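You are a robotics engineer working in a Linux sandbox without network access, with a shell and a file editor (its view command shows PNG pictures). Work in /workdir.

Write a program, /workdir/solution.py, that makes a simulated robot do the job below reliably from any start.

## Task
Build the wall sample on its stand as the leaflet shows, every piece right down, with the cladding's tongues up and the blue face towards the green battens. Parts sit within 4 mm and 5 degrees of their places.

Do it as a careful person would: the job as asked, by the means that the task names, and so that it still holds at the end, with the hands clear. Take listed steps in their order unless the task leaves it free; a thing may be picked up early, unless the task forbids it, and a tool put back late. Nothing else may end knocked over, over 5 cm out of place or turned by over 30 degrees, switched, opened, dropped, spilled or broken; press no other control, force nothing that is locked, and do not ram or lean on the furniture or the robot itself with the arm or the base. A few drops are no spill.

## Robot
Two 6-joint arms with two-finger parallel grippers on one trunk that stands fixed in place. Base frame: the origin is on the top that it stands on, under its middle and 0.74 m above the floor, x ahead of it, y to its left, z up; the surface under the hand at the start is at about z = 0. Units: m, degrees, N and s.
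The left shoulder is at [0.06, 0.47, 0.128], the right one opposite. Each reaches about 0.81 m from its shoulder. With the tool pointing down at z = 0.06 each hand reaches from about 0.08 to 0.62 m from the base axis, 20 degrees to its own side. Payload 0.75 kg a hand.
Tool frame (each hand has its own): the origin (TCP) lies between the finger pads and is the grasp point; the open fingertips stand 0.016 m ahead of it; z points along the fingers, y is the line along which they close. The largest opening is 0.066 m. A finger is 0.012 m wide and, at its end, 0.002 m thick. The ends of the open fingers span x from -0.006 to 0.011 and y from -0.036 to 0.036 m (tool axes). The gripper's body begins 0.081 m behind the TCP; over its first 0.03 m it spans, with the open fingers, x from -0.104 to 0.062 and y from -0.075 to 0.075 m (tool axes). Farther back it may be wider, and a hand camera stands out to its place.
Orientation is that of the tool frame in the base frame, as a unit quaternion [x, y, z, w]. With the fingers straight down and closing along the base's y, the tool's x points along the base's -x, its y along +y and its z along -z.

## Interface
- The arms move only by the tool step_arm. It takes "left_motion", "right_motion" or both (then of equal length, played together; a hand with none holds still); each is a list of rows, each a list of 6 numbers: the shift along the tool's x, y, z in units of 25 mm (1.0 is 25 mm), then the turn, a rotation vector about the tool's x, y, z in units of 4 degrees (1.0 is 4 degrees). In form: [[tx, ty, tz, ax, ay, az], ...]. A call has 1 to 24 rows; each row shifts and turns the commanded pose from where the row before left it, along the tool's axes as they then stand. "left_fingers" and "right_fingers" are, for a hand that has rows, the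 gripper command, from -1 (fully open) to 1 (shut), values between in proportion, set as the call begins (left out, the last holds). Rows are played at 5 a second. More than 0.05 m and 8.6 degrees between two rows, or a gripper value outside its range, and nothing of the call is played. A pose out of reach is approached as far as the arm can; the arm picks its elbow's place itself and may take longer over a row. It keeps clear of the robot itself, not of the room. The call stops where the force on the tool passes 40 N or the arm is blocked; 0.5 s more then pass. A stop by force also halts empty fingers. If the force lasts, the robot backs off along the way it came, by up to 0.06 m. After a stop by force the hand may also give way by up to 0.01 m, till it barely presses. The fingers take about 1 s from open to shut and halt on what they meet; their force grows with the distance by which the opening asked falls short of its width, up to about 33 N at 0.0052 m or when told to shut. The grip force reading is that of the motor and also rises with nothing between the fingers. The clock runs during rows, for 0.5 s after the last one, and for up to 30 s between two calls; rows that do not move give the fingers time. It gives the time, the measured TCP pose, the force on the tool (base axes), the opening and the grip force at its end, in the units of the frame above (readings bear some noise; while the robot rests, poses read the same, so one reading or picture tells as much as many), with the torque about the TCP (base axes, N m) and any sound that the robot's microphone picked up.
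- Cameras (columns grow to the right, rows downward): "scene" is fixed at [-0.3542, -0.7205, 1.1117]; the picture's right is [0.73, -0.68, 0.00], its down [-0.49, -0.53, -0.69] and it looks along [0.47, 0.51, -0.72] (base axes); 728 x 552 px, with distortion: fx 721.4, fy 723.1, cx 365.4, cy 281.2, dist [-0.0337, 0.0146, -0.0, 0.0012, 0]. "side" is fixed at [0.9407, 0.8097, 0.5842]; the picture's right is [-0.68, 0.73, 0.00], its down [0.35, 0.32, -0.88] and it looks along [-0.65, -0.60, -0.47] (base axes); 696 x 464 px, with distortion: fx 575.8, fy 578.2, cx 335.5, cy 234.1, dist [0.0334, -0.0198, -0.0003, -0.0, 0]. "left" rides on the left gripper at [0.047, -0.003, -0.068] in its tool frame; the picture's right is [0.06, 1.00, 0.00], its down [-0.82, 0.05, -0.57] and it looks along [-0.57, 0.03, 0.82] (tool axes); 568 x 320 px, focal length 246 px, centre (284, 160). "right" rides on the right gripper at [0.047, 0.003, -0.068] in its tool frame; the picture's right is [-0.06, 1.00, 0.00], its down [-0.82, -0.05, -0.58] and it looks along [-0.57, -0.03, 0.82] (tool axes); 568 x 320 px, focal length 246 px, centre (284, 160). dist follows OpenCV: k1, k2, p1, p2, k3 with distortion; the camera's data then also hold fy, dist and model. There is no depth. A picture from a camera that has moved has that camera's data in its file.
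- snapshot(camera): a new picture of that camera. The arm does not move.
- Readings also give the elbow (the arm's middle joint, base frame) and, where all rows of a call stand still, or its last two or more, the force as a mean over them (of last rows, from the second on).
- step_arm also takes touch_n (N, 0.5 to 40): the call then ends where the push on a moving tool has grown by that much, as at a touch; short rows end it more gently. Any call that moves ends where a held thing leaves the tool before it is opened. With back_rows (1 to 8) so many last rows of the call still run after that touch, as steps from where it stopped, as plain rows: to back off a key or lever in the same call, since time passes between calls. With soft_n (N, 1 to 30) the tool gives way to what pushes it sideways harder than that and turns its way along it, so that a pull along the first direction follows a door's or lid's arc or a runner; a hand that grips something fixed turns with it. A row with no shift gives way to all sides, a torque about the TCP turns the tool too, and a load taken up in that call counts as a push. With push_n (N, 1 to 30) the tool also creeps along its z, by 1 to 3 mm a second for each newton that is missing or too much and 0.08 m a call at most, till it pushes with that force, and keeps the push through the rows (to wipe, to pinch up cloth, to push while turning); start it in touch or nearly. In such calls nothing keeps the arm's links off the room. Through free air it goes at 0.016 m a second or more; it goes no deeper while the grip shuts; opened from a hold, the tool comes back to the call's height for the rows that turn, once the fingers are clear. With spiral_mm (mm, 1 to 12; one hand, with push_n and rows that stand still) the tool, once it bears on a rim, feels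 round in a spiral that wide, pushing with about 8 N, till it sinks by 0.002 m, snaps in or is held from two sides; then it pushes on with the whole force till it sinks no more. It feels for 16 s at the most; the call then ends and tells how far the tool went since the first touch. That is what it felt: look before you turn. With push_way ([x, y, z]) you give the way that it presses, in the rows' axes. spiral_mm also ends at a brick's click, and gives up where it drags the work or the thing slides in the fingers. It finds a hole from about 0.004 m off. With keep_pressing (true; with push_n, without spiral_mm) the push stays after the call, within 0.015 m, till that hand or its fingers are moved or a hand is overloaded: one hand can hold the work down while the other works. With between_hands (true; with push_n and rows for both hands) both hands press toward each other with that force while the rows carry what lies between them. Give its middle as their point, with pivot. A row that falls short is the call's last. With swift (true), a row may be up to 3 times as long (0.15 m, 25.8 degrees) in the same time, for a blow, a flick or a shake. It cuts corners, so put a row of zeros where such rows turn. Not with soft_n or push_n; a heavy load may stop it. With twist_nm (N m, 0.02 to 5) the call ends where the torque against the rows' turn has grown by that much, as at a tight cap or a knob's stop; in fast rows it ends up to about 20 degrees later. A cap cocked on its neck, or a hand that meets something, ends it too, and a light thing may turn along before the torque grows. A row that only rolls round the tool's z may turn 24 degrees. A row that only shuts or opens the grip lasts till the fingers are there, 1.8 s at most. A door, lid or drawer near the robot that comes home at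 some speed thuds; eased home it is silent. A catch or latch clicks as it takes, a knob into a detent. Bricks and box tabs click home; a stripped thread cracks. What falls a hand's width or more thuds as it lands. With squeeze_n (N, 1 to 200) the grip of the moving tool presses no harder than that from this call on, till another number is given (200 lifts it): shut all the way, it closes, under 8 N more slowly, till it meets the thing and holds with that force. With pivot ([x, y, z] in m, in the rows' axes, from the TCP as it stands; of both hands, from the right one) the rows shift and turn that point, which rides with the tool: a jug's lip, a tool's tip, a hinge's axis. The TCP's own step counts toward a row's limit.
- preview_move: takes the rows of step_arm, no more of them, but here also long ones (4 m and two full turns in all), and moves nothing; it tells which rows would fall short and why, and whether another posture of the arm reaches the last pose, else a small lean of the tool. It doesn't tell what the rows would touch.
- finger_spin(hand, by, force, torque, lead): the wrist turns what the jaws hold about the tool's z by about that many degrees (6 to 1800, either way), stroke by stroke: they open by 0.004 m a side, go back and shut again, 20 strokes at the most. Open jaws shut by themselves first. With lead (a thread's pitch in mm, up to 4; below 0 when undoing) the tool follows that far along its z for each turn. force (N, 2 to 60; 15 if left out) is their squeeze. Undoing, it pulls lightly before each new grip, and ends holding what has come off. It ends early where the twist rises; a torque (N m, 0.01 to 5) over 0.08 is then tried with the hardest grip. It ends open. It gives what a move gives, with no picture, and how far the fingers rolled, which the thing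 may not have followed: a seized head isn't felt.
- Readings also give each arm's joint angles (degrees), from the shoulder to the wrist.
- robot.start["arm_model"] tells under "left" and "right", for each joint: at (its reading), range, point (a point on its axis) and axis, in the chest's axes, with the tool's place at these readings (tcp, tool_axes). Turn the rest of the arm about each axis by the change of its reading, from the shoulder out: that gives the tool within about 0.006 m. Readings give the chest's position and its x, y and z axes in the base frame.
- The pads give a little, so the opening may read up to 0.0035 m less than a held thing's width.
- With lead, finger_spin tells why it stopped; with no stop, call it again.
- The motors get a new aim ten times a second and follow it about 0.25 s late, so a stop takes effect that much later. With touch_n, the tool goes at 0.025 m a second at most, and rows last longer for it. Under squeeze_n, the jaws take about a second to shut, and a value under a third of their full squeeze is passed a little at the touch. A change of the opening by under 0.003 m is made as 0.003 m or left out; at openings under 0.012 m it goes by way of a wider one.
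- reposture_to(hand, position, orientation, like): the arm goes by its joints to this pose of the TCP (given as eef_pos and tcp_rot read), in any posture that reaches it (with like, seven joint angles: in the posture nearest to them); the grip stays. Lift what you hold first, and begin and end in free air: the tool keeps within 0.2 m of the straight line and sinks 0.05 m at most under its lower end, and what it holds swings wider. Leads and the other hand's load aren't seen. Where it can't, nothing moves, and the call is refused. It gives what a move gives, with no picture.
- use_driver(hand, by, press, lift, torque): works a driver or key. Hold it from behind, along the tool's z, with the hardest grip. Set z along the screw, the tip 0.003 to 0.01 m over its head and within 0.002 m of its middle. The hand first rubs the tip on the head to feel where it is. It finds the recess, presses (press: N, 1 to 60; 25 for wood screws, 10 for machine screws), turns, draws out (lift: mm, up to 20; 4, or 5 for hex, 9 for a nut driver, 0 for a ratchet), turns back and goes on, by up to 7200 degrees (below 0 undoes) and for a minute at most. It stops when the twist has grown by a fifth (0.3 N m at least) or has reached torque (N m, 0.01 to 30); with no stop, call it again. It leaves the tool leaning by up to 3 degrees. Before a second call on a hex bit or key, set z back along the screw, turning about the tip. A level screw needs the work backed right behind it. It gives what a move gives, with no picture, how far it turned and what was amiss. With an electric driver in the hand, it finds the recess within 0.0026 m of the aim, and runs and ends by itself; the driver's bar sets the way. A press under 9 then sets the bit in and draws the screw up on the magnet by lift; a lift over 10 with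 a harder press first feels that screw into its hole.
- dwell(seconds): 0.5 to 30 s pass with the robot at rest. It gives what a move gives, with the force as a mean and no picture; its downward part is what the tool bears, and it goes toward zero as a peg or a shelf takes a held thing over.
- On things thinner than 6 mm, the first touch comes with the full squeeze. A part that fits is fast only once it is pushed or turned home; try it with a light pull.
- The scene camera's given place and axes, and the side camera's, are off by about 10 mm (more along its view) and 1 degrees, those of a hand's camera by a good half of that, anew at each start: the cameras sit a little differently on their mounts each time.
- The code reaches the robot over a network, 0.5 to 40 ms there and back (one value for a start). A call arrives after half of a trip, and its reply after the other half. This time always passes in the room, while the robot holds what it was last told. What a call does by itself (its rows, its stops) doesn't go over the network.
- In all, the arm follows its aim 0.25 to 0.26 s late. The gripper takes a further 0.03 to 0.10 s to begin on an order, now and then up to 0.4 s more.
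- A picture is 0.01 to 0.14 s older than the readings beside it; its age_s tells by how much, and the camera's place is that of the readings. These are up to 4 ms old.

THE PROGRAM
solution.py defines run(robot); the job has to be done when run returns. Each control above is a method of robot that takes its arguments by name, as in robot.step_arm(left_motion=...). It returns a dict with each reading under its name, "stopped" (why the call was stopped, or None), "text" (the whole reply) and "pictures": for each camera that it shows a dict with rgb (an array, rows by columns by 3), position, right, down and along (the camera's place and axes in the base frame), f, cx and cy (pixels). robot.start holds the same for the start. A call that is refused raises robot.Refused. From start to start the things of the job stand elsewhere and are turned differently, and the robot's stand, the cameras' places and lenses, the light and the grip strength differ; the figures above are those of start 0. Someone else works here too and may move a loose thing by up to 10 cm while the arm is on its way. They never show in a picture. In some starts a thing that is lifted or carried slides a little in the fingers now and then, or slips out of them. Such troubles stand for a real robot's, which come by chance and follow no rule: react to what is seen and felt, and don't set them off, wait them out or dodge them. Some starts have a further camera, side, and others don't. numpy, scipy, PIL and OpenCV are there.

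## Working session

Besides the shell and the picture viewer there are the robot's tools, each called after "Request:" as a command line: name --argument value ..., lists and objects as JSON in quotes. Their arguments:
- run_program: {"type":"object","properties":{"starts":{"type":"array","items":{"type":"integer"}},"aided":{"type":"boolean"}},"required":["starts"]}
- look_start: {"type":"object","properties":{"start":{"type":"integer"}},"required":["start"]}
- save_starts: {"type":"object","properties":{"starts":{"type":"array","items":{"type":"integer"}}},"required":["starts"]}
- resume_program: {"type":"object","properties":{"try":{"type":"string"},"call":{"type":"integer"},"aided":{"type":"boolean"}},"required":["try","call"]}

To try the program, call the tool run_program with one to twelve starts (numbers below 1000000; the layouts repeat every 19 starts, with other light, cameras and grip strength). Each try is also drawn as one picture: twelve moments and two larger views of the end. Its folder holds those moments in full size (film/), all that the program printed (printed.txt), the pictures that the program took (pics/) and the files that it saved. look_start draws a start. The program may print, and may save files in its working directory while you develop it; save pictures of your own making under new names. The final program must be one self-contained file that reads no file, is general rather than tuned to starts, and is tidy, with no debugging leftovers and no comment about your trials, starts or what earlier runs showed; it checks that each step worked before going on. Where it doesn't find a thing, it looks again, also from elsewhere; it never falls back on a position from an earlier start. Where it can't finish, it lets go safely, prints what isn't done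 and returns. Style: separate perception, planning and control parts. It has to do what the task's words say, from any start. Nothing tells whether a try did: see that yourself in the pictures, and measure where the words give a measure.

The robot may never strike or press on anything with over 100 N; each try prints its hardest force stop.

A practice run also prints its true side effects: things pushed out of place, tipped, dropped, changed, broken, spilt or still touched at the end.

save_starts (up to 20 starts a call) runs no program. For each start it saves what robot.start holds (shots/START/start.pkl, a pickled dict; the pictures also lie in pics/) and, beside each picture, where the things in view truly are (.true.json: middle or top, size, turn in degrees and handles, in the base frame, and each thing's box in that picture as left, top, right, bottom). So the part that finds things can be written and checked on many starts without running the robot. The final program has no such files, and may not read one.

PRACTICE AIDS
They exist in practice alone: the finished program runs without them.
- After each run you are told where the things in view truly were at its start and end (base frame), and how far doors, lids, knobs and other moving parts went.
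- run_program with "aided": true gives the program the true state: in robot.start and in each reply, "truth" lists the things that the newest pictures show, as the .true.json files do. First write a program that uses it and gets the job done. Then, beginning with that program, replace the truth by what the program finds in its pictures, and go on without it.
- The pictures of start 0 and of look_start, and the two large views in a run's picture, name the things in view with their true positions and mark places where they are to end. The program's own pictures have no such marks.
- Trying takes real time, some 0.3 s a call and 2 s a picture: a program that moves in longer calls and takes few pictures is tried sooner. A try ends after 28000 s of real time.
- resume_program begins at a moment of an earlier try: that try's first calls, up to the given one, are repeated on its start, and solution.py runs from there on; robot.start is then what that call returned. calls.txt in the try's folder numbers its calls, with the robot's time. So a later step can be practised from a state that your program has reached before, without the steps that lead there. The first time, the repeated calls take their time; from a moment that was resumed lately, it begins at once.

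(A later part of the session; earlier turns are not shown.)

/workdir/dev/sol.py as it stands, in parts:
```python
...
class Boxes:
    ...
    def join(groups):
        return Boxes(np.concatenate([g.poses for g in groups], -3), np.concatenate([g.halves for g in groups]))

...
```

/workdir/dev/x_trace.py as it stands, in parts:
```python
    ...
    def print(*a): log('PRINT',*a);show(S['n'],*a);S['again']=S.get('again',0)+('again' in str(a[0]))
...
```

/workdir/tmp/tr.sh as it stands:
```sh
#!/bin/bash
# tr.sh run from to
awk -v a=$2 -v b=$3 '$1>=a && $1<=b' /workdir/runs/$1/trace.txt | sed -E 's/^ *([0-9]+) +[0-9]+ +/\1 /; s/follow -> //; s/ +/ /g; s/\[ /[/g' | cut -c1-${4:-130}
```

Request:
run_program --starts '[19,20,21,25,27,29,30,32,33,34,36,37]' --aided true

```text
start 19: the program ran to its end; ended at 525 s after 382 calls; force stops 0; side effects: none; picture: runs/018_start19/film.png
truly, at the start (base frame, m): sample stand middle [0.201, 0.095, 0.079], turned 174.0 degrees; plasterboard piece middle [0.285, 0.37, 0.066], turned -90.0 degrees; strand board piece middle [0.285, 0.42, 0.085], turned -90.0 degrees; fibre board piece middle [0.285, 0.31, 0.092], turned -90.0 degrees; treated batten middle [0.218, 0.622, 0.013], turned -132.0 degrees; tenoned stud middle [0.357, -0.105, 0.074], turned 32.0 degrees; treated batten middle [0.333, 0.554, 0.079], turned 23.0 degrees; tenoned stud middle [0.425, -0.188, 0.074], turned -4.0 degrees; insulation block middle [0.566, -0.269, 0.06], turned 7.0 degrees; top plate middle [0.206, -0.324, 0.015], turned -170.0 degrees; cladding board middle [0.219, -0.143, 0.023], turned -2.0 degrees; cladding board middle [0.438, 0.11, 0.023], turned 78.0 degrees; cladding board middle [0.431, -0.017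, 0.023], turned -79.0 degrees
truly, at the end (base frame, m): sample stand middle [0.202, 0.095, 0.079], turned 174.0 degrees; plasterboard piece middle [0.284, 0.087, 0.072], turned -6.0 degrees; strand board piece middle [0.266, 0.089, 0.091], turned -6.0 degrees; fibre board piece middle [0.285, 0.31, 0.092], turned -90.0 degrees; treated batten middle [0.218, 0.622, 0.013], turned -132.0 degrees; tenoned stud middle [0.357, -0.105, 0.074], turned 32.0 degrees; treated batten middle [0.333, 0.554, 0.079], turned 23.0 degrees; tenoned stud middle [0.425, -0.188, 0.074], turned -4.0 degrees; insulation block middle [0.566, -0.269, 0.06], turned 7.0 degrees; top plate middle [0.206, -0.324, 0.015], turned -170.0 degrees; cladding board middle [0.121, 0.103, 0.142], turned -10.0 degrees; cladding board middle [0.128, 0.103, 0.09], turned -6.0 degrees; cladding board middle [0.431, -0.017, 0.023], turned -79.0 degrees
373 Trying the cladding board again: the left arm does not reach.
375 Freeing the left hand again: the left arm stopped: out of reach.
376 Freeing the left hand again: the left arm stopped: out of reach.
377 Freeing the left hand again: the left arm stopped: out of reach.
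378 Freeing the left hand again: the left arm stopped: out of reach.
378 Not done, as the cladding board could not be set down. Still to be fitted: cladding board, cladding board, cladding board, batten, batten, fibre board, insulation block, stud, stud, top plate.
calls 382 real 1189 cpu 104 t 524.6 rss 332

start 20: the program ran to its end; ended at 1266 s after 752 calls; force stops 0; side effects: none; picture: runs/018_start20/film.png
truly, at the start (base frame, m): sample stand middle [0.208, -0.045, 0.079], turned 87.0 degrees; plasterboard piece middle [0.285, 0.17, 0.066], turned -90.0 degrees; strand board piece middle [0.285, 0.23, 0.085], turned -90.0 degrees; fibre board piece middle [0.285, 0.11, 0.092], turned -90.0 degrees; treated batten middle [0.105, 0.263, 0.019], turned -5.0 degrees; tenoned stud middle [0.388, -0.015, 0.074], turned -126.0 degrees; treated batten middle [0.314, 0.434, 0.079], turned -127.0 degrees; tenoned stud middle [0.448, -0.207, 0.074], turned -57.0 degrees; insulation block middle [0.484, -0.487, 0.06], turned 119.0 degrees; top plate middle [0.331, -0.417, 0.015], turned 171.0 degrees; cladding board middle [0.141, -0.233, 0.023], turned 88.0 degrees; cladding board middle [0.32, -0.229, 0.023], turned -107.0 degrees; cladding board middle [0.215, -0.467, 0.023], turned 177.0 degrees; leaflet middle [0.641, -0.088, 0.133], turned -89.0 degrees
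truly, at the end (base frame, m): sample stand middle [0.208, -0.045, 0.079], turned 87.0 degrees; plasterboard piece middle [0.203, -0.127, 0.072], turned 87.0 degrees; strand board piece middle [0.204, -0.109, 0.091], turned -93.0 degrees; fibre board piece middle [0.285, 0.11, 0.092], turned -90.0 degrees; treated batten middle [0.105, 0.263, 0.019], turned -5.0 degrees; tenoned stud middle [0.388, -0.015, 0.074], turned -126.0 degrees; treated batten middle [0.256, 0.0, 0.091], turned -93.0 degrees; tenoned stud middle [0.448, -0.207, 0.074], turned -57.0 degrees; insulation block middle [0.484, -0.487, 0.06], turned 119.0 degrees; top plate middle [0.331, -0.417, 0.015], turned 171.0 degrees; cladding board middle [0.213, 0.03, 0.097], turned 87.0 degrees; cladding board middle [0.213, 0.03, 0.057], turned -93.0 degrees; cladding board middle [0.212, 0.03, 0.137], turned -93.0 degrees
751 Not done, as the batten could not be fitted. Still to be fitted: batten, fibre board, insulation block, stud, stud, top plate.
calls 752 real 2350 cpu 237 t 1266.1 rss 337

start 21: the program ran to its end; ended at 1899 s after 1298 calls; force stops 0; side effects: none; picture: runs/018_start21/film.png
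truly, at the start (base frame, m): sample stand middle [0.27, 0.135, 0.079], turned 168.0 degrees; plasterboard piece middle [0.285, 0.37, 0.066], turned -90.0 degrees; strand board piece middle [0.285, 0.42, 0.085], turned -90.0 degrees; fibre board piece middle [0.285, 0.31, 0.092], turned -90.0 degrees; treated batten middle [0.181, 0.578, 0.079], turned 36.0 degrees; tenoned stud middle [0.448, 0.066, 0.074], turned 107.0 degrees; treated batten middle [0.299, 0.591, 0.079], turned 32.0 degrees; tenoned stud middle [0.336, -0.264, 0.074], turned 89.0 degrees; insulation block middle [0.466, -0.174, 0.06], turned -141.0 degrees; top plate middle [0.089, -0.284, 0.015], turned 47.0 degrees; cladding board middle [0.199, -0.029, 0.023], turned -102.0 degrees; cladding board middle [0.377, -0.118, 0.023], turned -173.0 degrees; cladding board middle [0.194, -0.143, 0.023], turned -80.0 degrees
truly, at the end (base frame, m): sample stand middle [0.27, 0.134, 0.079], turned 168.0 degrees; plasterboard piece middle [0.351, 0.117, 0.072], turned -12.0 degrees; strand board piece middle [0.333, 0.121, 0.091], turned -12.0 degrees; fibre board piece middle [0.25, 0.138, 0.098], turned 168.0 degrees; treated batten middle [0.214, 0.1, 0.091], turned -12.0 degrees; tenoned stud middle [0.305, 0.182, 0.138], turned 168.0 degrees; treated batten middle [0.233, 0.188, 0.091], turned 168.0 degrees; tenoned stud middle [0.282, 0.077, 0.138], turned 168.0 degrees; insulation block middle [0.292, 0.13, 0.124], turned -12.0 degrees; top plate middle [0.293, 0.129, 0.199], turned -12.0 degrees; cladding board middle [0.197, 0.149, 0.057], turned -12.0 degrees; cladding board middle [0.197, 0.149, 0.137], turned 168.0 degrees; cladding board middle [0.197, 0.149, 0.097], turned -12.0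 degrees
317 Trying the cladding board again: the left arm stopped: stopped in row 5 (left hand): the held thing left the tool; the commanded pose is now the measured one.
1294 The wall sample is built.
calls 1298 real 3344 cpu 272 t 1899.3 rss 338

start 25: the program ran to its end; ended at 1336 s after 906 calls; force stops 0; side effects: none; picture: runs/018_start25/film.png
truly, at the start (base frame, m): sample stand middle [0.197, 0.149, 0.079], turned 92.0 degrees; plasterboard piece middle [0.285, 0.37, 0.066], turned -90.0 degrees; strand board piece middle [0.285, 0.42, 0.085], turned -90.0 degrees; fibre board piece middle [0.285, 0.31, 0.092], turned -90.0 degrees; treated batten middle [0.243, 0.554, 0.079], turned -137.0 degrees; tenoned stud middle [0.539, -0.15, 0.074], turned 137.0 degrees; treated batten middle [0.427, 0.575, 0.079], turned 62.0 degrees; tenoned stud middle [0.432, -0.202, 0.074], turned 173.0 degrees; insulation block middle [0.175, -0.369, 0.06], turned 28.0 degrees; top plate middle [0.306, -0.175, 0.015], turned 17.0 degrees; cladding board middle [0.167, -0.032, 0.023], turned -99.0 degrees; cladding board middle [0.192, -0.199, 0.023], turned 161.0 degrees; cladding board middle [0.463, 0.113, 0.023], turned 155.0 degrees
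truly, at the end (base frame, m): sample stand middle [0.197, 0.149, 0.079], turned 92.0 degrees; plasterboard piece middle [0.2, 0.066, 0.072], turned -88.0 degrees; strand board piece middle [0.199, 0.084, 0.091], turned -88.0 degrees; fibre board piece middle [0.196, 0.169, 0.098], turned 92.0 degrees; treated batten middle [0.15, 0.195, 0.091], turned 92.0 degrees; tenoned stud middle [0.144, 0.123, 0.138], turned 92.0 degrees; treated batten middle [0.24, 0.198, 0.091], turned 92.0 degrees; tenoned stud middle [0.251, 0.127, 0.138], turned -88.0 degrees; insulation block middle [0.198, 0.127, 0.124], turned -88.0 degrees; top plate middle [0.198, 0.125, 0.199], turned 92.0 degrees; cladding board middle [0.195, 0.223, 0.097], turned 92.0 degrees; cladding board middle [0.195, 0.223, 0.137], turned 92.0 degrees; cladding board middle [0.194, 0.224, 0.057], turned 92.0 degrees
902 The wall sample is built.
calls 906 real 2537 cpu 176 t 1336.0 rss 331

start 27: the program ran to its end; ended at 1924 s after 1289 calls; force stops 0; side effects: none; picture: runs/018_start27/film.png
truly, at the start (base frame, m): sample stand middle [0.32, 0.017, 0.079], turned 82.0 degrees; plasterboard piece middle [0.285, 0.27, 0.066], turned -90.0 degrees; strand board piece middle [0.285, 0.33, 0.085], turned -90.0 degrees; fibre board piece middle [0.285, 0.21, 0.092], turned -90.0 degrees; treated batten middle [0.236, 0.623, 0.013], turned 100.0 degrees; tenoned stud middle [0.306, -0.353, 0.074], turned 163.0 degrees; treated batten middle [0.409, 0.374, 0.079], turned -1.0 degrees; tenoned stud middle [0.388, -0.189, 0.074], turned 136.0 degrees; insulation block middle [0.547, -0.332, 0.06], turned 141.0 degrees; top plate middle [0.082, -0.287, 0.015], turned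 -116.0 degrees; cladding board middle [0.245, -0.147, 0.023], turned -95.0 degrees; cladding board middle [0.256, -0.201, 0.023], turned -82.0 degrees; cladding board middle [0.469, -0.069, 0.023], turned -179.0 degrees; leaflet middle [0.619, 0.02, 0.133], turned -94.0 degrees
truly, at the end (base frame, m): sample stand middle [0.32, 0.016, 0.079], turned 82.0 degrees; plasterboard piece middle [0.309, -0.066, 0.072], turned 82.0 degrees; strand board piece middle [0.311, -0.047, 0.091], turned -98.0 degrees; fibre board piece middle [0.323, 0.036, 0.098], turned 82.0 degrees; treated batten middle [0.282, 0.07, 0.091], turned 82.0 degrees; tenoned stud middle [0.264, 0.0, 0.138], turned -98.0 degrees; treated batten middle [0.371, 0.058, 0.091], turned -97.0 degrees; tenoned stud middle [0.37, -0.014, 0.138], turned 82.0 degrees; insulation block middle [0.318, -0.004, 0.124], turned -97.0 degrees; top plate middle [0.318, -0.007, 0.199], turned 82.0 degrees; cladding board middle [0.33, 0.09, 0.057], turned -97.0 degrees; cladding board middle [0.33, 0.09, 0.097], turned -97.0 degrees; cladding board middle [0.33, 0.09, 0.137], turned -97.0 degrees
309 Trying the cladding board again: the left arm stopped: stopped in row 9 (left hand): the held thing left the tool; the commanded pose is now the measured one.
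384 Trying the cladding board again: the left arm stopped: stopped in row 6 (left hand): the held thing left the tool; the commanded pose is now the measured one.
1284 The wall sample is built.
calls 1289 real 3434 cpu 291 t 1924.1 rss 338

start 29: the program ran to its end; ended at 1515 s after 1081 calls; force stops 0; side effects: none; picture: runs/018_start29/film.png
truly, at the start (base frame, m): sample stand middle [0.275, 0.048, 0.079], turned -83.0 degrees; plasterboard piece middle [0.285, 0.27, 0.066], turned -90.0 degrees; strand board piece middle [0.285, 0.33, 0.085], turned -90.0 degrees; fibre board piece middle [0.285, 0.21, 0.092], turned -90.0 degrees; treated batten middle [0.24, 0.395, 0.085], turned -90.0 degrees; tenoned stud middle [0.494, 0.116, 0.074], turned -148.0 degrees; treated batten middle [0.456, 0.23, 0.079], turned 156.0 degrees; tenoned stud middle [0.48, -0.033, 0.074], turned -29.0 degrees; insulation block middle [0.357, -0.388, 0.06], turned -106.0 degrees; top plate middle [0.208, -0.429, 0.015], turned -178.0 degrees; cladding board middle [0.26, -0.157, 0.023], turned 72.0 degrees; cladding board middle [0.488, -0.185, 0.023], turned -97.0 degrees; cladding board middle [0.176, -0.288, 0.023], turned 77.0 degrees; leaflet middle [0.655, 0.077, 0.133], turned -89.0 degrees
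truly, at the end (base frame, m): sample stand middle [0.275, 0.047, 0.079], turned -83.0 degrees; plasterboard piece middle [0.264, 0.13, 0.072], turned -83.0 degrees; strand board piece middle [0.267, 0.111, 0.091], turned 97.0 degrees; fibre board piece middle [0.278, 0.028, 0.098], turned -83.0 degrees; treated batten middle [0.326, 0.006, 0.091], turned 97.0 degrees; tenoned stud middle [0.219, 0.064, 0.138], turned 97.0 degrees; treated batten middle [0.237, -0.005, 0.091], turned 98.0 degrees; tenoned stud middle [0.325, 0.078, 0.138], turned -83.0 degrees; insulation block middle [0.271, 0.075, 0.124], turned 97.0 degrees; top plate middle [0.272, 0.07, 0.199], turned 97.0 degrees; cladding board middle [0.285, -0.027, 0.097], turned -83.0 degrees; cladding board middle [0.285, -0.027, 0.057], turned -83.0 degrees; cladding board middle [0.285, -0.027, 0.137], turned -83.0 degrees
544 Trying the batten again: it does not go in.
614 Trying the fibre board again: it is not where it was.
1078 The wall sample is built.
calls 1081 real 2909 cpu 217 t 1515.1 rss 331

start 30: the program ran to its end; ended at 1428 s after 1028 calls; force stops 0; side effects: none; picture: runs/018_start30/film.png
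truly, at the start (base frame, m): sample stand middle [0.195, -0.086, 0.079], turned -100.0 degrees; plasterboard piece middle [0.285, 0.17, 0.066], turned -90.0 degrees; strand board piece middle [0.285, 0.23, 0.085], turned -90.0 degrees; fibre board piece middle [0.285, 0.11, 0.092], turned -90.0 degrees; treated batten middle [0.222, 0.402, 0.079], turned -145.0 degrees; tenoned stud middle [0.611, -0.263, 0.074], turned -138.0 degrees; treated batten middle [0.457, 0.348, 0.079], turned -64.0 degrees; tenoned stud middle [0.452, 0.078, 0.074], turned -168.0 degrees; insulation block middle [0.286, -0.587, 0.06], turned 77.0 degrees; top plate middle [0.272, -0.374, 0.015], turned 180.0 degrees; cladding board middle [0.237, -0.246, 0.023], turned -86.0 degrees; cladding board middle [0.024, -0.285, 0.023], turned -2.0 degrees; cladding board middle [0.402, -0.291, 0.023], turned 133.0 degrees; leaflet middle [0.644, 0.039, 0.133], turned -95.0 degrees
truly, at the end (base frame, m): sample stand middle [0.195, -0.086, 0.079], turned -100.0 degrees; plasterboard piece middle [0.21, -0.005, 0.072], turned 80.0 degrees; strand board piece middle [0.206, -0.022, 0.091], turned 80.0 degrees; fibre board piece middle [0.191, -0.106, 0.098], turned -100.0 degrees; treated batten middle [0.231, -0.141, 0.091], turned -100.0 degrees; tenoned stud middle [0.251, -0.072, 0.138], turned -100.0 degrees; treated batten middle [0.142, -0.125, 0.091], turned -100.0 degrees; tenoned stud middle [0.146, -0.053, 0.138], turned 80.0 degrees; insulation block middle [0.198, -0.062, 0.124], turned 80.0 degrees; top plate middle [0.199, -0.062, 0.199], turned -100.0 degrees; cladding board middle [0.182, -0.159, 0.097], turned 80.0 degrees; cladding board middle [0.181, -0.159, 0.137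], turned -100.0 degrees; cladding board middle [0.181, -0.159, 0.057], turned -100.0 degrees
1025 The wall sample is built.
calls 1028 real 2748 cpu 197 t 1427.9 rss 332

start 32: the program ran to its end; ended at 1578 s after 1063 calls; force stops 0; side effects: none; picture: runs/018_start32/film.png
truly, at the start (base frame, m): sample stand middle [0.314, -0.078, 0.079], turned -90.0 degrees; plasterboard piece middle [0.285, 0.17, 0.066], turned -90.0 degrees; strand board piece middle [0.285, 0.23, 0.085], turned -90.0 degrees; fibre board piece middle [0.285, 0.11, 0.092], turned -90.0 degrees; treated batten middle [0.093, 0.346, 0.079], turned -13.0 degrees; tenoned stud middle [0.486, 0.071, 0.074], turned -6.0 degrees; treated batten middle [0.33, 0.379, 0.079], turned -166.0 degrees; tenoned stud middle [0.237, -0.369, 0.029], turned 80.0 degrees; insulation block middle [0.448, -0.463, 0.06], turned 169.0 degrees; top plate middle [0.393, -0.345, 0.015], turned -63.0 degrees; cladding board middle [0.171, -0.319, 0.023], turned 130.0 degrees; cladding board middle [0.118, -0.116, 0.023], turned 180.0 degrees; cladding board middle [0.42, -0.569, 0.023], turned 97.0 degrees; leaflet middle [0.655, -0.079, 0.133], turned -90.0 degrees
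truly, at the end (base frame, m): sample stand middle [0.314, -0.078, 0.079], turned -90.0 degrees; plasterboard piece middle [0.313, 0.005, 0.072], turned 90.0 degrees; strand board piece middle [0.314, -0.013, 0.091], turned 90.0 degrees; fibre board piece middle [0.314, -0.098, 0.098], turned -90.0 degrees; treated batten middle [0.359, -0.125, 0.091], turned 90.0 degrees; tenoned stud middle [0.261, -0.054, 0.138], turned -90.0 degrees; treated batten middle [0.269, -0.126, 0.091], turned 91.0 degrees; tenoned stud middle [0.367, -0.054, 0.138], turned 90.0 degrees; insulation block middle [0.314, -0.054, 0.124], turned -90.0 degrees; top plate middle [0.314, -0.054, 0.199], turned 90.0 degrees; cladding board middle [0.315, -0.152, 0.097], turned -90.0 degrees; cladding board middle [0.315, -0.152, 0.137], turned 90.0 degrees; cladding board middle [0.315, -0.152, 0.057], turned -90.0 degrees
142 Trying the strand board again: the left arm does not reach.
1060 The wall sample is built.
calls 1063 real 2824 cpu 206 t 1577.7 rss 331

start 33: the program ran to its end; ended at 1531 s after 876 calls; force stops 0; side effects: none; picture: runs/018_start33/film.png
truly, at the start (base frame, m): sample stand middle [0.189, 0.074, 0.079], turned -4.0 degrees; plasterboard piece middle [0.285, 0.27, 0.066], turned -90.0 degrees; strand board piece middle [0.285, 0.33, 0.085], turned -90.0 degrees; fibre board piece middle [0.285, 0.21, 0.092], turned -90.0 degrees; treated batten middle [0.007, 0.339, 0.079], turned 120.0 degrees; tenoned stud middle [0.362, -0.043, 0.074], turned -171.0 degrees; treated batten middle [0.33, 0.395, 0.085], turned -90.0 degrees; tenoned stud middle [0.506, -0.365, 0.074], turned -99.0 degrees; insulation block middle [0.465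, -0.175, 0.06], turned 1.0 degrees; top plate middle [0.29, -0.461, 0.015], turned -129.0 degrees; cladding board middle [0.234, -0.121, 0.023], turned -72.0 degrees; cladding board middle [0.322, -0.286, 0.023], turned -167.0 degrees; cladding board middle [0.025, -0.207, 0.023], turned 5.0 degrees; leaflet middle [0.641, 0.089, 0.133], turned -88.0 degrees
truly, at the end (base frame, m): sample stand middle [0.189, 0.074, 0.079], turned -4.0 degrees; plasterboard piece middle [0.106, 0.079, 0.072], turned 176.0 degrees; strand board piece middle [0.125, 0.077, 0.091], turned 176.0 degrees; fibre board piece middle [0.285, 0.21, 0.092], turned -90.0 degrees; treated batten middle [-0.006, 0.335, 0.079], turned 119.0 degrees; tenoned stud middle [0.362, -0.043, 0.074], turned -171.0 degrees; treated batten middle [0.234, 0.026, 0.091], turned 176.0 degrees; tenoned stud middle [0.506, -0.365, 0.074], turned -99.0 degrees; insulation block middle [0.465, -0.175, 0.06], turned 1.0 degrees; top plate middle [0.29, -0.461, 0.015], turned -129.0 degrees; cladding board middle [0.264, 0.068, 0.097], turned -4.0 degrees; cladding board middle [0.263, 0.069, 0.057], turned -4.0 degrees; cladding board middle [0.264, 0.069, 0.137], turned -3.0 degrees
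366 Trying the cladding board again: the right arm does not reach.
396 Trying the cladding board again: the fingers met something.
611 Trying the batten again: the fingers did not close on it.
649 Trying the batten again: the fingers did not close on it.
689 Trying the batten again: the fingers did not close on it.
725 Trying the batten again: the fingers did not close on it.
764 Trying the batten again: the fingers did not close on it.
801 Trying the batten again: the fingers did not close on it.
838 Trying the batten again: the fingers did not close on it.
876 Trying the batten again: the fingers did not close on it.
876 WATCHDOG
calls 876 real 2630 cpu 267 t 1530.6 rss 331

start 34: the program ran to its end; ended at 1435 s after 972 calls; force stops 0; side effects: none; picture: runs/018_start34/film.png
truly, at the start (base frame, m): sample stand middle [0.287, 0.142, 0.079], turned 91.0 degrees; plasterboard piece middle [0.285, 0.37, 0.066], turned -90.0 degrees; strand board piece middle [0.285, 0.42, 0.085], turned -90.0 degrees; fibre board piece middle [0.285, 0.31, 0.092], turned -90.0 degrees; treated batten middle [0.193, 0.581, 0.079], turned -104.0 degrees; tenoned stud middle [0.387, -0.127, 0.074], turned 80.0 degrees; treated batten middle [0.434, 0.475, 0.079], turned 77.0 degrees; tenoned stud middle [0.475, -0.153, 0.074], turned 56.0 degrees; insulation block middle [0.4, -0.355, 0.06], turned 1.0 degrees; top plate middle [0.079, -0.275, 0.015], turned -10.0 degrees; cladding board middle [0.216, -0.261, 0.023], turned 41.0 degrees; cladding board middle [0.172, -0.036, 0.023], turned -90.0 degrees; cladding board middle [0.164, -0.096, 0.023], turned -103.0 degrees; leaflet middle [0.623, 0.246, 0.133], turned -78.0 degrees
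truly, at the end (base frame, m): sample stand middle [0.287, 0.142, 0.079], turned 91.0 degrees; plasterboard piece middle [0.288, 0.06, 0.072], turned -89.0 degrees; strand board piece middle [0.288, 0.078, 0.091], turned 91.0 degrees; fibre board piece middle [0.287, 0.162, 0.098], turned 91.0 degrees; treated batten middle [0.242, 0.189, 0.091], turned 91.0 degrees; tenoned stud middle [0.341, 0.119, 0.138], turned 91.0 degrees; treated batten middle [0.332, 0.19, 0.091], turned -89.0 degrees; tenoned stud middle [0.234, 0.118, 0.138], turned 91.0 degrees; insulation block middle [0.288, 0.119, 0.124], turned 91.0 degrees; top plate middle [0.287, 0.119, 0.199], turned 91.0 degrees; cladding board middle [0.287, 0.216, 0.097], turned -89.0 degrees; cladding board middle [0.287, 0.216, 0.057], turned 91.0 degrees; cladding board middle [0.286, 0.217, 0.137], turned -89.0 degrees
628 Trying the insulation block again: the right arm does not reach.
968 The wall sample is built.
calls 972 real 2713 cpu 211 t 1434.8 rss 332

start 36: the program ran to its end; ended at 1637 s after 1010 calls; force stops 0; side effects: none; picture: runs/018_start36/film.png
truly, at the start (base frame, m): sample stand middle [0.328, 0.149, 0.079], turned -157.0 degrees; plasterboard piece middle [0.285, 0.37, 0.066], turned -90.0 degrees; strand board piece middle [0.285, 0.42, 0.085], turned -90.0 degrees; fibre board piece middle [0.285, 0.31, 0.092], turned -90.0 degrees; treated batten middle [0.307, 0.624, 0.079], turned 68.0 degrees; tenoned stud middle [0.375, -0.063, 0.074], turned 83.0 degrees; treated batten middle [0.485, 0.522, 0.079], turned 19.0 degrees; tenoned stud middle [0.086, -0.168, 0.074], turned 111.0 degrees; insulation block middle [0.371, -0.275, 0.06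], turned -47.0 degrees; top plate middle [0.192, -0.293, 0.015], turned 135.0 degrees; cladding board middle [0.501, -0.153, 0.023], turned 180.0 degrees; cladding board middle [0.154, -0.077, 0.023], turned -68.0 degrees; cladding board middle [0.341, -0.163, 0.023], turned -72.0 degrees; leaflet middle [0.648, 0.089, 0.133], turned -86.0 degrees
truly, at the end (base frame, m): sample stand middle [0.332, 0.131, 0.079], turned -158.0 degrees; plasterboard piece middle [0.409, 0.163, 0.072], turned -158.0 degrees; strand board piece middle [0.392, 0.156, 0.091], turned 22.0 degrees; fibre board piece middle [0.478, 0.55, 0.011], turned -103.0 degrees; treated batten middle [0.271, 0.155, 0.091], turned -158.0 degrees; tenoned stud middle [0.375, -0.063, 0.074], turned 83.0 degrees; treated batten middle [0.305, 0.072, 0.091], turned 22.0 degrees; tenoned stud middle [0.086, -0.168, 0.074], turned 111.0 degrees; insulation block middle [0.371, -0.275, 0.06], turned -47.0 degrees; top plate middle [0.192, -0.293, 0.015], turned 135.0 degrees; cladding board middle [0.263, 0.104, 0.097], turned -158.0 degrees; cladding board middle [0.263, 0.103, 0.057], turned -158.0 degrees; cladding board middle [0.263, 0.104, 0.137], turned 22.0 degrees
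125 Trying the strand board again: it is not where it was.
341 Trying the cladding board again: it does not go in.
826 Trying the fibre board again: it does not go in.
831 Freeing the left hand again: the left arm stopped: stopped in row 17 (left hand): the held thing left the tool; the commanded pose is now the measured one.
1009 Not done, as the fibre board could not be fitted. Still to be fitted: fibre board, insulation block, stud, stud, top plate.
calls 1010 real 3067 cpu 366 t 1637.1 rss 331

start 37: the program ran to its end; ended at 1787 s after 1338 calls; force stops 0; side effects: none; picture: runs/018_start37/film.png
truly, at the start (base frame, m): sample stand middle [0.214, -0.058, 0.079], turned -7.0 degrees; plasterboard piece middle [0.285, 0.17, 0.066], turned -90.0 degrees; strand board piece middle [0.285, 0.23, 0.085], turned -90.0 degrees; fibre board piece middle [0.285, 0.11, 0.092], turned -90.0 degrees; treated batten middle [0.108, 0.323, 0.079], turned -104.0 degrees; tenoned stud middle [0.255, -0.23, 0.074], turned 90.0 degrees; treated batten middle [0.46, 0.286, 0.079], turned -119.0 degrees; tenoned stud middle [0.235, -0.409, 0.074], turned -176.0 degrees; insulation block middle [0.334, -0.421, 0.06], turned 112.0 degrees; top plate middle [0.23, -0.59, 0.015], turned -29.0 degrees; cladding board middle [0.479, -0.295, 0.023], turned -8.0 degrees; cladding board middle [0.416, -0.005, 0.023], turned 177.0 degrees; cladding board middle [0.357, -0.332, 0.023], turned 78.0 degrees; leaflet middle [0.659, -0.027, 0.133], turned -91.0 degrees
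truly, at the end (base frame, m): sample stand middle [0.215, -0.058, 0.079], turned -7.0 degrees; plasterboard piece middle [0.132, -0.049, 0.072], turned 173.0 degrees; strand board piece middle [0.151, -0.05, 0.091], turned 173.0 degrees; fibre board piece middle [0.234, -0.06, 0.098], turned -7.0 degrees; treated batten middle [0.267, -0.019, 0.091], turned -7.0 degrees; tenoned stud middle [0.184, -0.109, 0.138], turned -7.0 degrees; treated batten middle [0.256, -0.108, 0.091], turned 174.0 degrees; tenoned stud middle [0.197, -0.002, 0.138], turned -7.0 degrees; insulation block middle [0.191, -0.056, 0.124], turned 173.0 degrees; top plate middle [0.191, -0.056, 0.199], turned -7.0 degrees; cladding board middle [0.289, -0.066, 0.057], turned -7.0 degrees; cladding board middle [0.288, -0.067, 0.097], turned 173.0 degrees; cladding board middle [0.289, -0.066, 0.137], turned -7.0 degrees
111 Trying the plasterboard again: the left arm stopped: stopped in row 7 (left hand): the held thing left the tool; the commanded pose is now the measured one.
382 Trying the strand board again: it does not go in.
1335 The wall sample is built.
calls 1338 real 3370 cpu 273 t 1787.4 rss 332
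```

```bash
cd /workdir; grep -E "next_move|PRINT|seat ->|push_down|STOPPED|find_released ->" runs/018_start19/trace.txt | sed -E 's/ +/ /g' | cut -c1-170; tmp/tr.sh 018_start19 345 382 140
```

```text
 63 375 next_move -> plasterboard left w12 lean7 cost8 at[278.3 372.1 113.5] grasp[ 0. 0. 106.] 
 130 580 find_released -> merit 0.60 off [-0.1 0.2 0.7 0. -0.1 -0.3] err[0.8 0.9 0.7] yaw-0.3 tilt 0.1/0
 130 580 seat -> True
 130 580 next_move -> strand board left w15 lean10 cost1 at[277.9 412.4 156.7] grasp[ 0. 0. 150.] 
 193 721 find_released -> merit 0.48 off [-0.3 0.5 1. 0.1 0.2 -0.1] err[0.7 1.2 0.5] yaw-0.1 tilt 0.2/0
 193 721 seat -> True
 193 727 next_move -> cladding board left w19 lean30 cost23 at[415.1 114.6 32.4] grasp[ 0. -20. 33.] 
 305 993 find_released -> merit 0.35 off [ 0.2 -0.1 40.4 0.1 0. 0.6] err[-0. 0.1 7.4] yaw0.6 tilt 0.1/28
 305 994 push_down 
 317 1022 find_released -> merit 0.21 off [-0.1 -0.1 31.5 0.2 -0.1 -0.4] err[-0.4 0. -1.5] yaw-0.4 tilt 0.2/28
 317 1022 push_down 
 327 1041 find_released -> merit 0.22 off [ 0.1 -0.1 24.6 -0.1 0.1 0.4] err[-1.1 0.1 -8.4] yaw0.4 tilt 0.2/28
 327 1041 seat -> False
 327 1048 next_move -> cladding board left w19 lean30 cost24 at[ 216.7 -122.7 33.3] grasp[ 0. -20. 33.] 
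 373 1173 PRINT Trying the cladding board again: the left arm does not reach.
 375 1177 PRINT Freeing the left hand again: the left arm stopped: out of reach.
 376 1178 PRINT Freeing the left hand again: the left arm stopped: out of reach.
 377 1179 PRINT Freeing the left hand again: the left arm stopped: out of reach.
 378 1180 PRINT Freeing the left hand again: the left arm stopped: out of reach.
 378 1180 PRINT Not done, as the cladding board could not be set down. Still to be fitted: cladding board, cladding board, cladding board, batten, batten, fibre board, in
345 l n1 e[-0.9 2. 1.4] dq[-1 -8 6 0 -5 4] F[3 -8 2] q[-74 -19 117 -13 52 28]
345 post_observer 
346 fingers -> 66.0 reads 66.0 force 0.1
348 r n1 e[1.8 -0.8 -7.6] dq[1 6 0 -12 1 0] F[-2 -6 1] q[57 6 94 51 68 41]
349 see l stand n35 q 0.76/0.79 d [-0.4 0.2 -0.2 -0. 0. 0. ] 
349 see l claddi n142 q 0.52/0.53 d [0.2 -0.4 -0. -0.1 0. -0. ] err[0.1 0.8 0.8] yaw-0.3 tilt 0.7/1
350 see r stand n230 q 0.55/0.55 d [1.1 0.3 0. 0. -0.1 0. ] 
350 see r claddi n116 q 0.50/0.50 d [-0.3 -1.2 0.4 -0.1 -0.2 -0.1] err[-0.1 -0.3 2.2] yaw-0.4 tilt 0.5/1
351 l n1 e[0.5 0.5 0.6] dq[1 -1 0 0 0 2] F[-1 6 -4]
352 l n2 e[-1. -0. 0.3] dq[-2 -1 0 0 0 -5] F[0 -1 4]
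353 l n1 e[0.3 -0.2 -0.5] dq[3 1 0 -6 0 4] F[-1 0 4]
354 see l stand n46 q 0.77/0.77 d [0.1 0.2 0. 0. -0. -0. ] 
354 see l claddi n146 q 0.52/0.55 d [-0.1 0.2 0.4 -0. 0.1 -0.1] err[0.5 -1.3 1.9] yaw-0.0 tilt 0.3/1
355 see r stand n212 q 0.54/0.54 d [0.1 -0.1 0. 0. 0. 0.1] 
355 see r claddi n117 q 0.48/0.50 d [-0.1 -0.2 -0.2 -0.1 -0.1 -0. ] err[0.3 -1.4 1.8] yaw-0.1 tilt 0.5/1
356 lT n1 e[-0.3 0.1 1.8] dq[0 -2 -2 1 2 0] F[1 2 7]
357 see r stand n211 q 0.54/0.54 d [-0. 0. 0. 0. 0. 0.] 
357 see r claddi n111 q 0.45/0.51 d [-0. -0.1 0.2 0.4 -0. -0.1] err[0.1 -1.1 1.2] yaw-0.2 tilt 0.5/2
358 lT n1 e[0.1 1.3 1.2] dq[-1 -2 -1 6 5 -5] F[0 3 6]
359 see r stand n208 q 0.54/0.55 d [-0. -0.1 0. 0. 0. 0. ] 
359 see r claddi n108 q 0.23/0.48 d [0.6 3. 1.2 8.9 -0.6 -0.2] err[-0.2 -0.9 0.6] yaw-0.3 tilt 9.0/8
360 see l stand n74 q 0.74/0.73 d [-0.2 -0.2 -0. -0. 0. 0. ] 
360 see l claddi n203 q 0.56/0.57 d [-0.2 0.3 0.6 -0.9 -0.2 0.1] err[-0.2 -0.2 1.3] yaw-0.3 tilt 8.2/9
361 see r stand n208 q 0.55/0.55 d [0.1 0.1 -0. 0. 0. 0. ] 
361 see r claddi n97 q 0.48/0.48 d [-0. -0.2 0.1 -0. 0. -0. ] err[-0.3 -0.4 1.4] yaw-0.3 tilt 8.1/9
362 lT n2 e[-0.3 -1.2 -0.7] dq[-2 3 -2 3 0 -3] F[1 0 -6]
363 l n1 e[0.2 -1. 0.5] dq[-1 3 -5 3 4 -3] F[0 7 -4]
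364 l n1 e[-0.5 0. -0.3] dq[-1 0 0 0 0 1] F[0 -9 2]
365 see l stand n69 q 0.72/0.72 d [0.3 0.1 0.1 0. -0. -0.1] 
365 see l claddi n206 q 0.59/0.60 d [0. -0. -0.1 0.1 0. 0.1] err[0.1 -0.6 0.4] yaw-0.0 tilt 0.1/1
366 see r stand n214 q 0.54/0.55 d [-0. 0. 0. 0. 0. 0.] 
366 see r claddi n115 q 0.49/0.49 d [-0.1 -0.5 0.3 -0.1 0. 0. ] err[0. -1. 0.7] yaw0.0 tilt 0.1/1
367 lT n1 e[-0.1 -0. 1.4] dq[1 -2 -1 -2 0 0] F[-1 0 6]
368 see r stand n211 q 0.54/0.54 d [0.1 0. 0. 0. 0. 0. ] 
368 see r claddi n109 q 0.47/0.49 d [0.1 0.1 0.2 0.3 0. -0.1] err[-0. -1.4 0.8] yaw-0.1 tilt 0.5/1
369 lT n1 e[-0.1 1.1 1.6] dq[0 -3 0 2 2 -5] F[0 3 7]
370 see r stand n209 q 0.55/0.55 d [0. 0.1 0. 0. 0. 0. ] 
370 see r claddi n103 q 0.24/0.51 d [0.4 1.3 1.3 6. -0.2 -0.5] err[-0.1 -1.6 0.2] yaw-0.3 tilt 6.3/7
371 see l stand n85 q 0.73/0.75 d [0.2 -0.4 -0.2 -0. -0. -0.1] 
371 see l claddi n209 q 0.65/0.65 d [-0.1 0.4 -0.2 0.4 0. 0.1] err[-0.3 -1. 0.3] yaw-0.2 tilt 6.7/7
372 see r stand n209 q 0.54/0.55 d [-0. 0.1 0. 0. 0. 0. ] 
372 see r claddi n94 q 0.50/0.49 d [0.1 0. 0.1 -0.1 -0.1 -0. ] err[-0.3 -1.1 0.4] yaw-0.2 tilt 6.6/7
373 lT n2 e[0.3 -0. 0.2] dq[-1 0 0 3 0 -4] F[2 -1 -6]
373 insert raised Setback('the left arm does not reach')
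373 PRINT Trying the cladding board again: the left arm does not reach.
373 recover 
373 back_off 
374 lT n1 e[0.4 -0.1 -2.7] dq[1 1 4 0 -5 0] F[1 -1 -6]
375 follow raised Setback('the left arm stopped: out of reach')
375 back_off raised Setback('the left arm stopped: out of reach')
375 PRINT Freeing the left hand again: the left arm stopped: out of reach.
375 back_off 
376 follow raised Setback('the left arm stopped: out of reach')
376 back_off raised Setback('the left arm stopped: out of reach')
376 PRINT Freeing the left hand again: the left arm stopped: out of reach.
376 back_off 
377 follow raised Setback('the left arm stopped: out of reach')
377 back_off raised Setback('the left arm stopped: out of reach')
377 PRINT Freeing the left hand again: the left arm stopped: out of reach.
377 back_off 
378 follow raised Setback('the left arm stopped: out of reach')
378 back_off raised Setback('the left arm stopped: out of reach')
378 PRINT Freeing the left hand again: the left arm stopped: out of reach.
378 recover raised Unfinished('the cladding board could not be set down')
378 PRINT Not done, as the cladding board could not be set down. Still to be fitted: cladding board, cladding board, cladding board, batten,
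379 follow raised Setback('the left arm stopped: out of reach')
379 descend raised Setback('the left arm stopped: out of reach')
379 let_go 
380 fingers -> 34.0 reads 34.1 force 0.0
380 back_off 
381 follow raised Setback('the left arm stopped: out of reach')
381 back_off raised Setback('the left arm stopped: out of reach')
382 r n1 e[-2.9 -1.6 -3.1] dq[-23 1 6 11 7 -15] F[3 -2 5] q[-22 -35 96 1 116 -1]
```

```bash
cd /workdir; tmp/tr.sh 018_start19 214 305 120 | grep -v "see . stand" | awk 'NR<=42 || NR>75'
```

```text
214 l n1 e[-2.4 0.9 0.8] dq[-4 -6 6 4 -2 -6] F[1 0 -6] q[-57 -13 92 19 74 -25]
215 l n1 e[2.3 2.4 -1.8] dq[1 -3 5 7 -2 3] F[2 -8 3] q[-74 -19 118 -12 51 27]
215 post_observer 
216 fingers -> 66.0 reads 66.0 force 0.1
218 r n1 e[2.6 -0.1 -10.4] dq[0 9 1 -12 4 6] F[1 -1 3] q[72 -10 106 31 46 68]
219 see l claddi n125 q 0.48/0.58 d [0.7 0.1 1.2 1.2 0. 0.4] err[0. 0.6 2.6] yaw0.3 tilt 1.2/1
220 see r claddi n106 q 0.49/0.46 d [0.6 -0.3 0. -0.1 0.1 -0.3] err[0.5 0.1 2.7] yaw-0.1 tilt 1.3/1
221 l n1 e[-0.3 -0.4 0.1] dq[-1 0 1 0 -2 3] F[-1 6 -5]
222 l n2 e[-1. -0.5 -0.5] dq[-1 2 -2 -1 2 1] F[-1 0 5]
223 l n1 e[1.4 0.5 -0.1] dq[0 -1 0 7 0 -6] F[3 -9 1]
224 l n1 e[0.6 0.3 -0. ] dq[1 0 0 1 1 -2] F[2 -5 3]
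225 l n1 e[0.3 0.2 -0.3] dq[1 -1 1 -1 -1 0] F[1 -2 2]
226 see l claddi n137 q 0.54/0.57 d [-0.2 0.1 -0.1 -0.4 -0. -0.1] err[1.1 0.4 1.6] yaw-0.9 tilt 0.3/1
227 see r claddi n111 q 0.45/0.45 d [-0.4 -0.2 0.1 -0. 0.1 0.1] err[1. 0.2 2.8] yaw-0.8 tilt 0.3/1
228 l n1 e[-0.8 -0.4 -0.3] dq[-2 2 -2 1 2 -3] F[3 -9 2]
229 l n1 e[-0.8 -0.2 0.1] dq[0 1 -1 -3 3 5] F[0 -8 1]
230 l n1 e[1. 1.6 -0.8] dq[2 -2 3 0 -1 -2] F[2 -4 -1]
231 l n1 e[-0.1 -1.4 1.3] dq[0 2 -4 -2 2 4] F[0 4 -2]
232 see l claddi n132 q 0.56/0.58 d [-0.1 -0.1 -0. -0. -0. -0. ] err[1. -0.1 2.3] yaw-0.4 tilt 0.1/0
233 see r claddi n113 q 0.47/0.46 d [-0. -0.1 0.1 -0. -0. -0. ] err[0.1 -0.3 2.4] yaw-0.4 tilt 0.0/0
234 l n1 e[-1.1 0.1 -0.2] dq[-2 0 -1 2 2 -2] F[4 -8 2]
235 l n1 e[-0.6 0.1 -0.1] dq[0 0 1 -3 0 1] F[0 -6 0]
236 see l claddi n128 q 0.55/0.56 d [-0.1 -0.3 -0.5 -0.5 -0. -0. ] err[1.1 0.3 1.5] yaw0.0 tilt 0.5/0
237 see r claddi n112 q 0.44/0.46 d [-0.1 -0.4 0.1 -0.1 0. 0. ] err[1.1 -0.1 1.6] yaw0.0 tilt 0.5/0
238 lT n1 e[0.3 0.2 1.8] dq[1 -2 -1 -2 2 1] F[-1 1 6]
239 see r claddi n103 q 0.42/0.42 d [-0. -0.1 -0. -0.1 0.1 -0. ] err[0.6 -0.9 1.4] yaw0.0 tilt 0.1/1
240 lT n1 e[0.4 1.3 0.7] dq[2 -4 3 -3 -1 5] F[-1 4 7]
241 see r claddi n98 q 0.31/0.41 d [0.1 0.9 5.9 3.7 0.2 0.1] err[0.7 -0.6 5.8] yaw0.0 tilt 3.9/8
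242 see l claddi n163 q 0.51/0.67 d [0.2 -1.5 3.9 -3.3 -0.3 0. ] err[1. -1. 9.7] yaw0.2 tilt 0.5/8
243 see r claddi n103 q 0.41/0.42 d [-0.2 0.1 0. 0.1 0.3 0. ] err[0.9 -0.9 9.7] yaw0.2 tilt 0.6/8
244 lT n1 e[-0.2 0.5 0.1] dq[-1 -1 0 3 1 -3] F[1 0 -6]
245 l n1 e[-0.2 0.2 0.3] dq[0 -1 0 -1 0 0] F[-3 8 -4]
246 see l claddi n78 q 0.67/0.64 d [0.2 0.1 -0.1 0.4 -0. -0. ] err[1. -1.3 9.3] yaw0.1 tilt 0.5/7
247 see r claddi n110 q 0.42/0.43 d [-0.1 0.4 -0.1 0.1 0.2 0. ] err[1. -1.2 9.3] yaw0.0 tilt 0.5/7
248 lT n1 e[-0.6 -0.8 2.4] dq[-1 -3 0 -1 -3 -1] F[1 0 5]
249 see r claddi n108 q 0.43/0.43 d [0. -0. 0.3 0.4 0. 0. ] err[0.5 -1.6 9.5] yaw0.1 tilt 1.0/8
250 lT n1 e[-0.3 -1.5 3.2] dq[0 -2 -3 -2 0 2] F[0 2 6]
251 see r claddi n97 q 0.32/0.37 d [0. 0. 0. 0. 0. 0.] err[1.2 -0.6 7.9] yaw-0.1 tilt 0.9/14
252 lT n1 e[-0.5 -2.4 3.5] dq[-1 -2 -2 -3 -5 -2] F[-2 0 7]
253 see l claddi n68 q 0.55/0.59 d [-0.1 -0.2 0.1 -0.4 0. -0. ] err[1.2 0.4 6.1] yaw0.3 tilt 0.9/19
254 see r claddi n99 q 0.28/0.28 d [0. 0. -0. 0. -0. -0.] err[1.2 0.3 6.1] yaw0.2 tilt 0.9/19
255 lT n2 e[0.1 -0.1 -0.7] dq[0 1 1 1 -1 -1] F[-1 0 -7]
289 see r claddi n118 q 0.13/0.15 d [-0. 0. 0. 0. 0. -0.] err[-0.4 1.8 3.8] yaw-0.5 tilt 0.1/24
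290 l n1 e[-0.3 0. 0.8] dq[0 0 -2 0 4 1] F[-4 2 -6]
291 see l claddi n77 q 0.56/0.58 d [-0. 0.3 -0. 0.4 -0.1 0. ] err[-0.7 2. 4.8] yaw-0.1 tilt 0.3/24
292 see r claddi n116 q 0.15/0.18 d [-0. -0. 0. 0. 0. -0.] err[-0.7 2. 4.8] yaw-0.2 tilt 0.3/24
293 lT n1 e[-0.4 -1.1 0.6] dq[-1 0 0 -1 -3 1] F[-1 0 6]
294 see r claddi n112 q 0.16/0.15 d [-0. 0. 0. -0. 0. 0.] err[-0.4 1.9 4.3] yaw-0.1 tilt 0.3/24
295 lT n1 e[-0.7 -2.6 2.2] dq[-2 0 -2 -1 -5 3] F[-2 -2 5]
296 see r claddi n107 q 0.18/0.17 d [-0. 0. 0. -0. -0. 0.] err[0.1 1.5 4.6] yaw-0.3 tilt 0.7/24
297 lT n1 e[-0.4 -2.1 2.1] dq[0 -1 -1 -5 -4 7] F[-3 -2 4]
298 lT n1 e[-0.3 -2.2 3. ] dq[0 -2 -1 -6 -4 4] F[-1 -2 6]
299 lT n1 e[-0.2 -1.9 1.8] dq[-1 -1 -1 -1 -4 -2] F[0 -2 4]
300 see r claddi n95 q 0.16/0.16 d [0. 0. 0. -0. -0. 0.] err[-0.4 2.1 3. ] yaw0.2 tilt 0.5/29
300 let_go 
301 fingers -> 26.0 reads 26.0 force 0.1
301 back_off 
302 lT n1 e[1.4 -0.6 1.2] dq[-1 -1 -1 7 -3 -3] F[0 0 -6]
303 l n5 e[3.1 0.8 0.8] dq[3 -3 1 4 -3 2] F[1 0 -6]
303 seat cladding board
305 find_released 
305 see l claddi n94 q 0.56 d [-0. -0. 0.1 0. -0. 0.1] err[-0. 0.1 7.4] yaw0.6 tilt 0.1/28
305 see r claddi n88 q 0.24 d [0. 0. 0. -0. -0. -0.] err[-0. 0.1 7.4] yaw0.6 tilt 0.1/28
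305 find_released -> merit 0.35 off [0.2 -0.1 40.4 0.1 0. 0.6] err[-0. 0.1 7.4] yaw0.6 tilt 0.1/28
305 push_down 
```

```bash
cd /workdir; cat > tmp/ins.py <<'EOF'
import sys,re,glob,collections
R=collections.defaultdict(list)
for f in sorted(glob.glob(f'runs/{sys.argv[1]}_*/trace.txt')):
    s=f.split('/')[1].split('start')[1];kind=None;t0=None
    for l in open(f):
        w=l.split()
        if len(w)<3 or not w[0].isdigit(): continue
        if w[2]=='next_move': kind=w[4]
        if w[2]=='insert' and len(w)==3: t0=int(w[0]);nT=0
        if t0 and (w[2]=='let_go' or w[2:4]==['insert','raised']): R[kind].append(f"{s}@{t0}:{int(w[0])-t0}{'!' if w[2]!='let_go' else ''}");t0=None
        if w[2]=='push_down' and len(w)==3: R['push'].append(f'{s}@{w[0]}{kind[:4]}')
        if w[2:5]==['seat','->','False']: R['unseated'].append(f'{s}@{w[0]}{kind[:4]}')
for k,v in R.items():
    n=[int(x.split(':')[1].strip('!')) for x in v if ':' in x]
    if n: m=sorted(n)[len(n)//2];print(k,len(v),'median',m,sorted(n),'\n   ',' '.join(x for x in v if '!' in x or int(x.split(':')[1])>m+22))
    else: print(k,' '.join(v))
EOF
python3 tmp/ins.py 018
```

```text
plasterboard 13 median 35 [1, 22, 26, 30, 32, 33, 35, 35, 35, 46, 48, 59, 76] 
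    27@104:59 37@110:1! 37@148:76
strand 14 median 51 [11, 29, 36, 41, 43, 46, 49, 51, 59, 66, 83, 95, 102, 134] 
    27@183:95 32@131:11! 32@208:102 33@160:83 37@248:134!
cladding 38 median 34 [1, 23, 25, 25, 25, 26, 26, 28, 28, 29, 29, 29, 30, 30, 30, 30, 32, 33, 33, 34, 35, 36, 37, 37, 39, 41, 42, 42, 43, 44, 45, 47, 52, 53, 87, 95, 99, 109] 
    19@213:87 19@343:30! 21@316:1! 33@324:42! 36@232:109! 37@553:99 37@674:95
push 19@305clad 19@317clad 21@788insu 21@801insu 21@933insu 21@948insu 25@608insu 27@994insu 27@1006insu 27@1077insu 37@774clad
unseated 19@327clad 21@320clad 21@814insu 21@959insu 27@312clad 27@387clad 27@1016insu 36@834fibr 37@114plas
batten 21 median 27 [21, 22, 23, 24, 24, 24, 24, 24, 27, 27, 27, 28, 29, 41, 42, 42, 79, 87, 93, 113, 121] 
    20@462:121 27@644:87 29@431:113! 30@482:93 37@885:79
fibre 9 median 63 [40, 40, 54, 63, 63, 70, 76, 97, 169] 
    36@657:169! 37@989:97
insulation 12 median 53 [8, 36, 39, 40, 45, 47, 53, 55, 55, 56, 57, 72] 
    34@620:8!
stud 16 median 54 [41, 44, 45, 47, 48, 49, 49, 50, 54, 56, 57, 60, 68, 82, 82, 92] 
    21@1053:82 30@799:92 34@741:82
top 8 median 26 [23, 23, 24, 24, 26, 34, 35, 40] 
    
```

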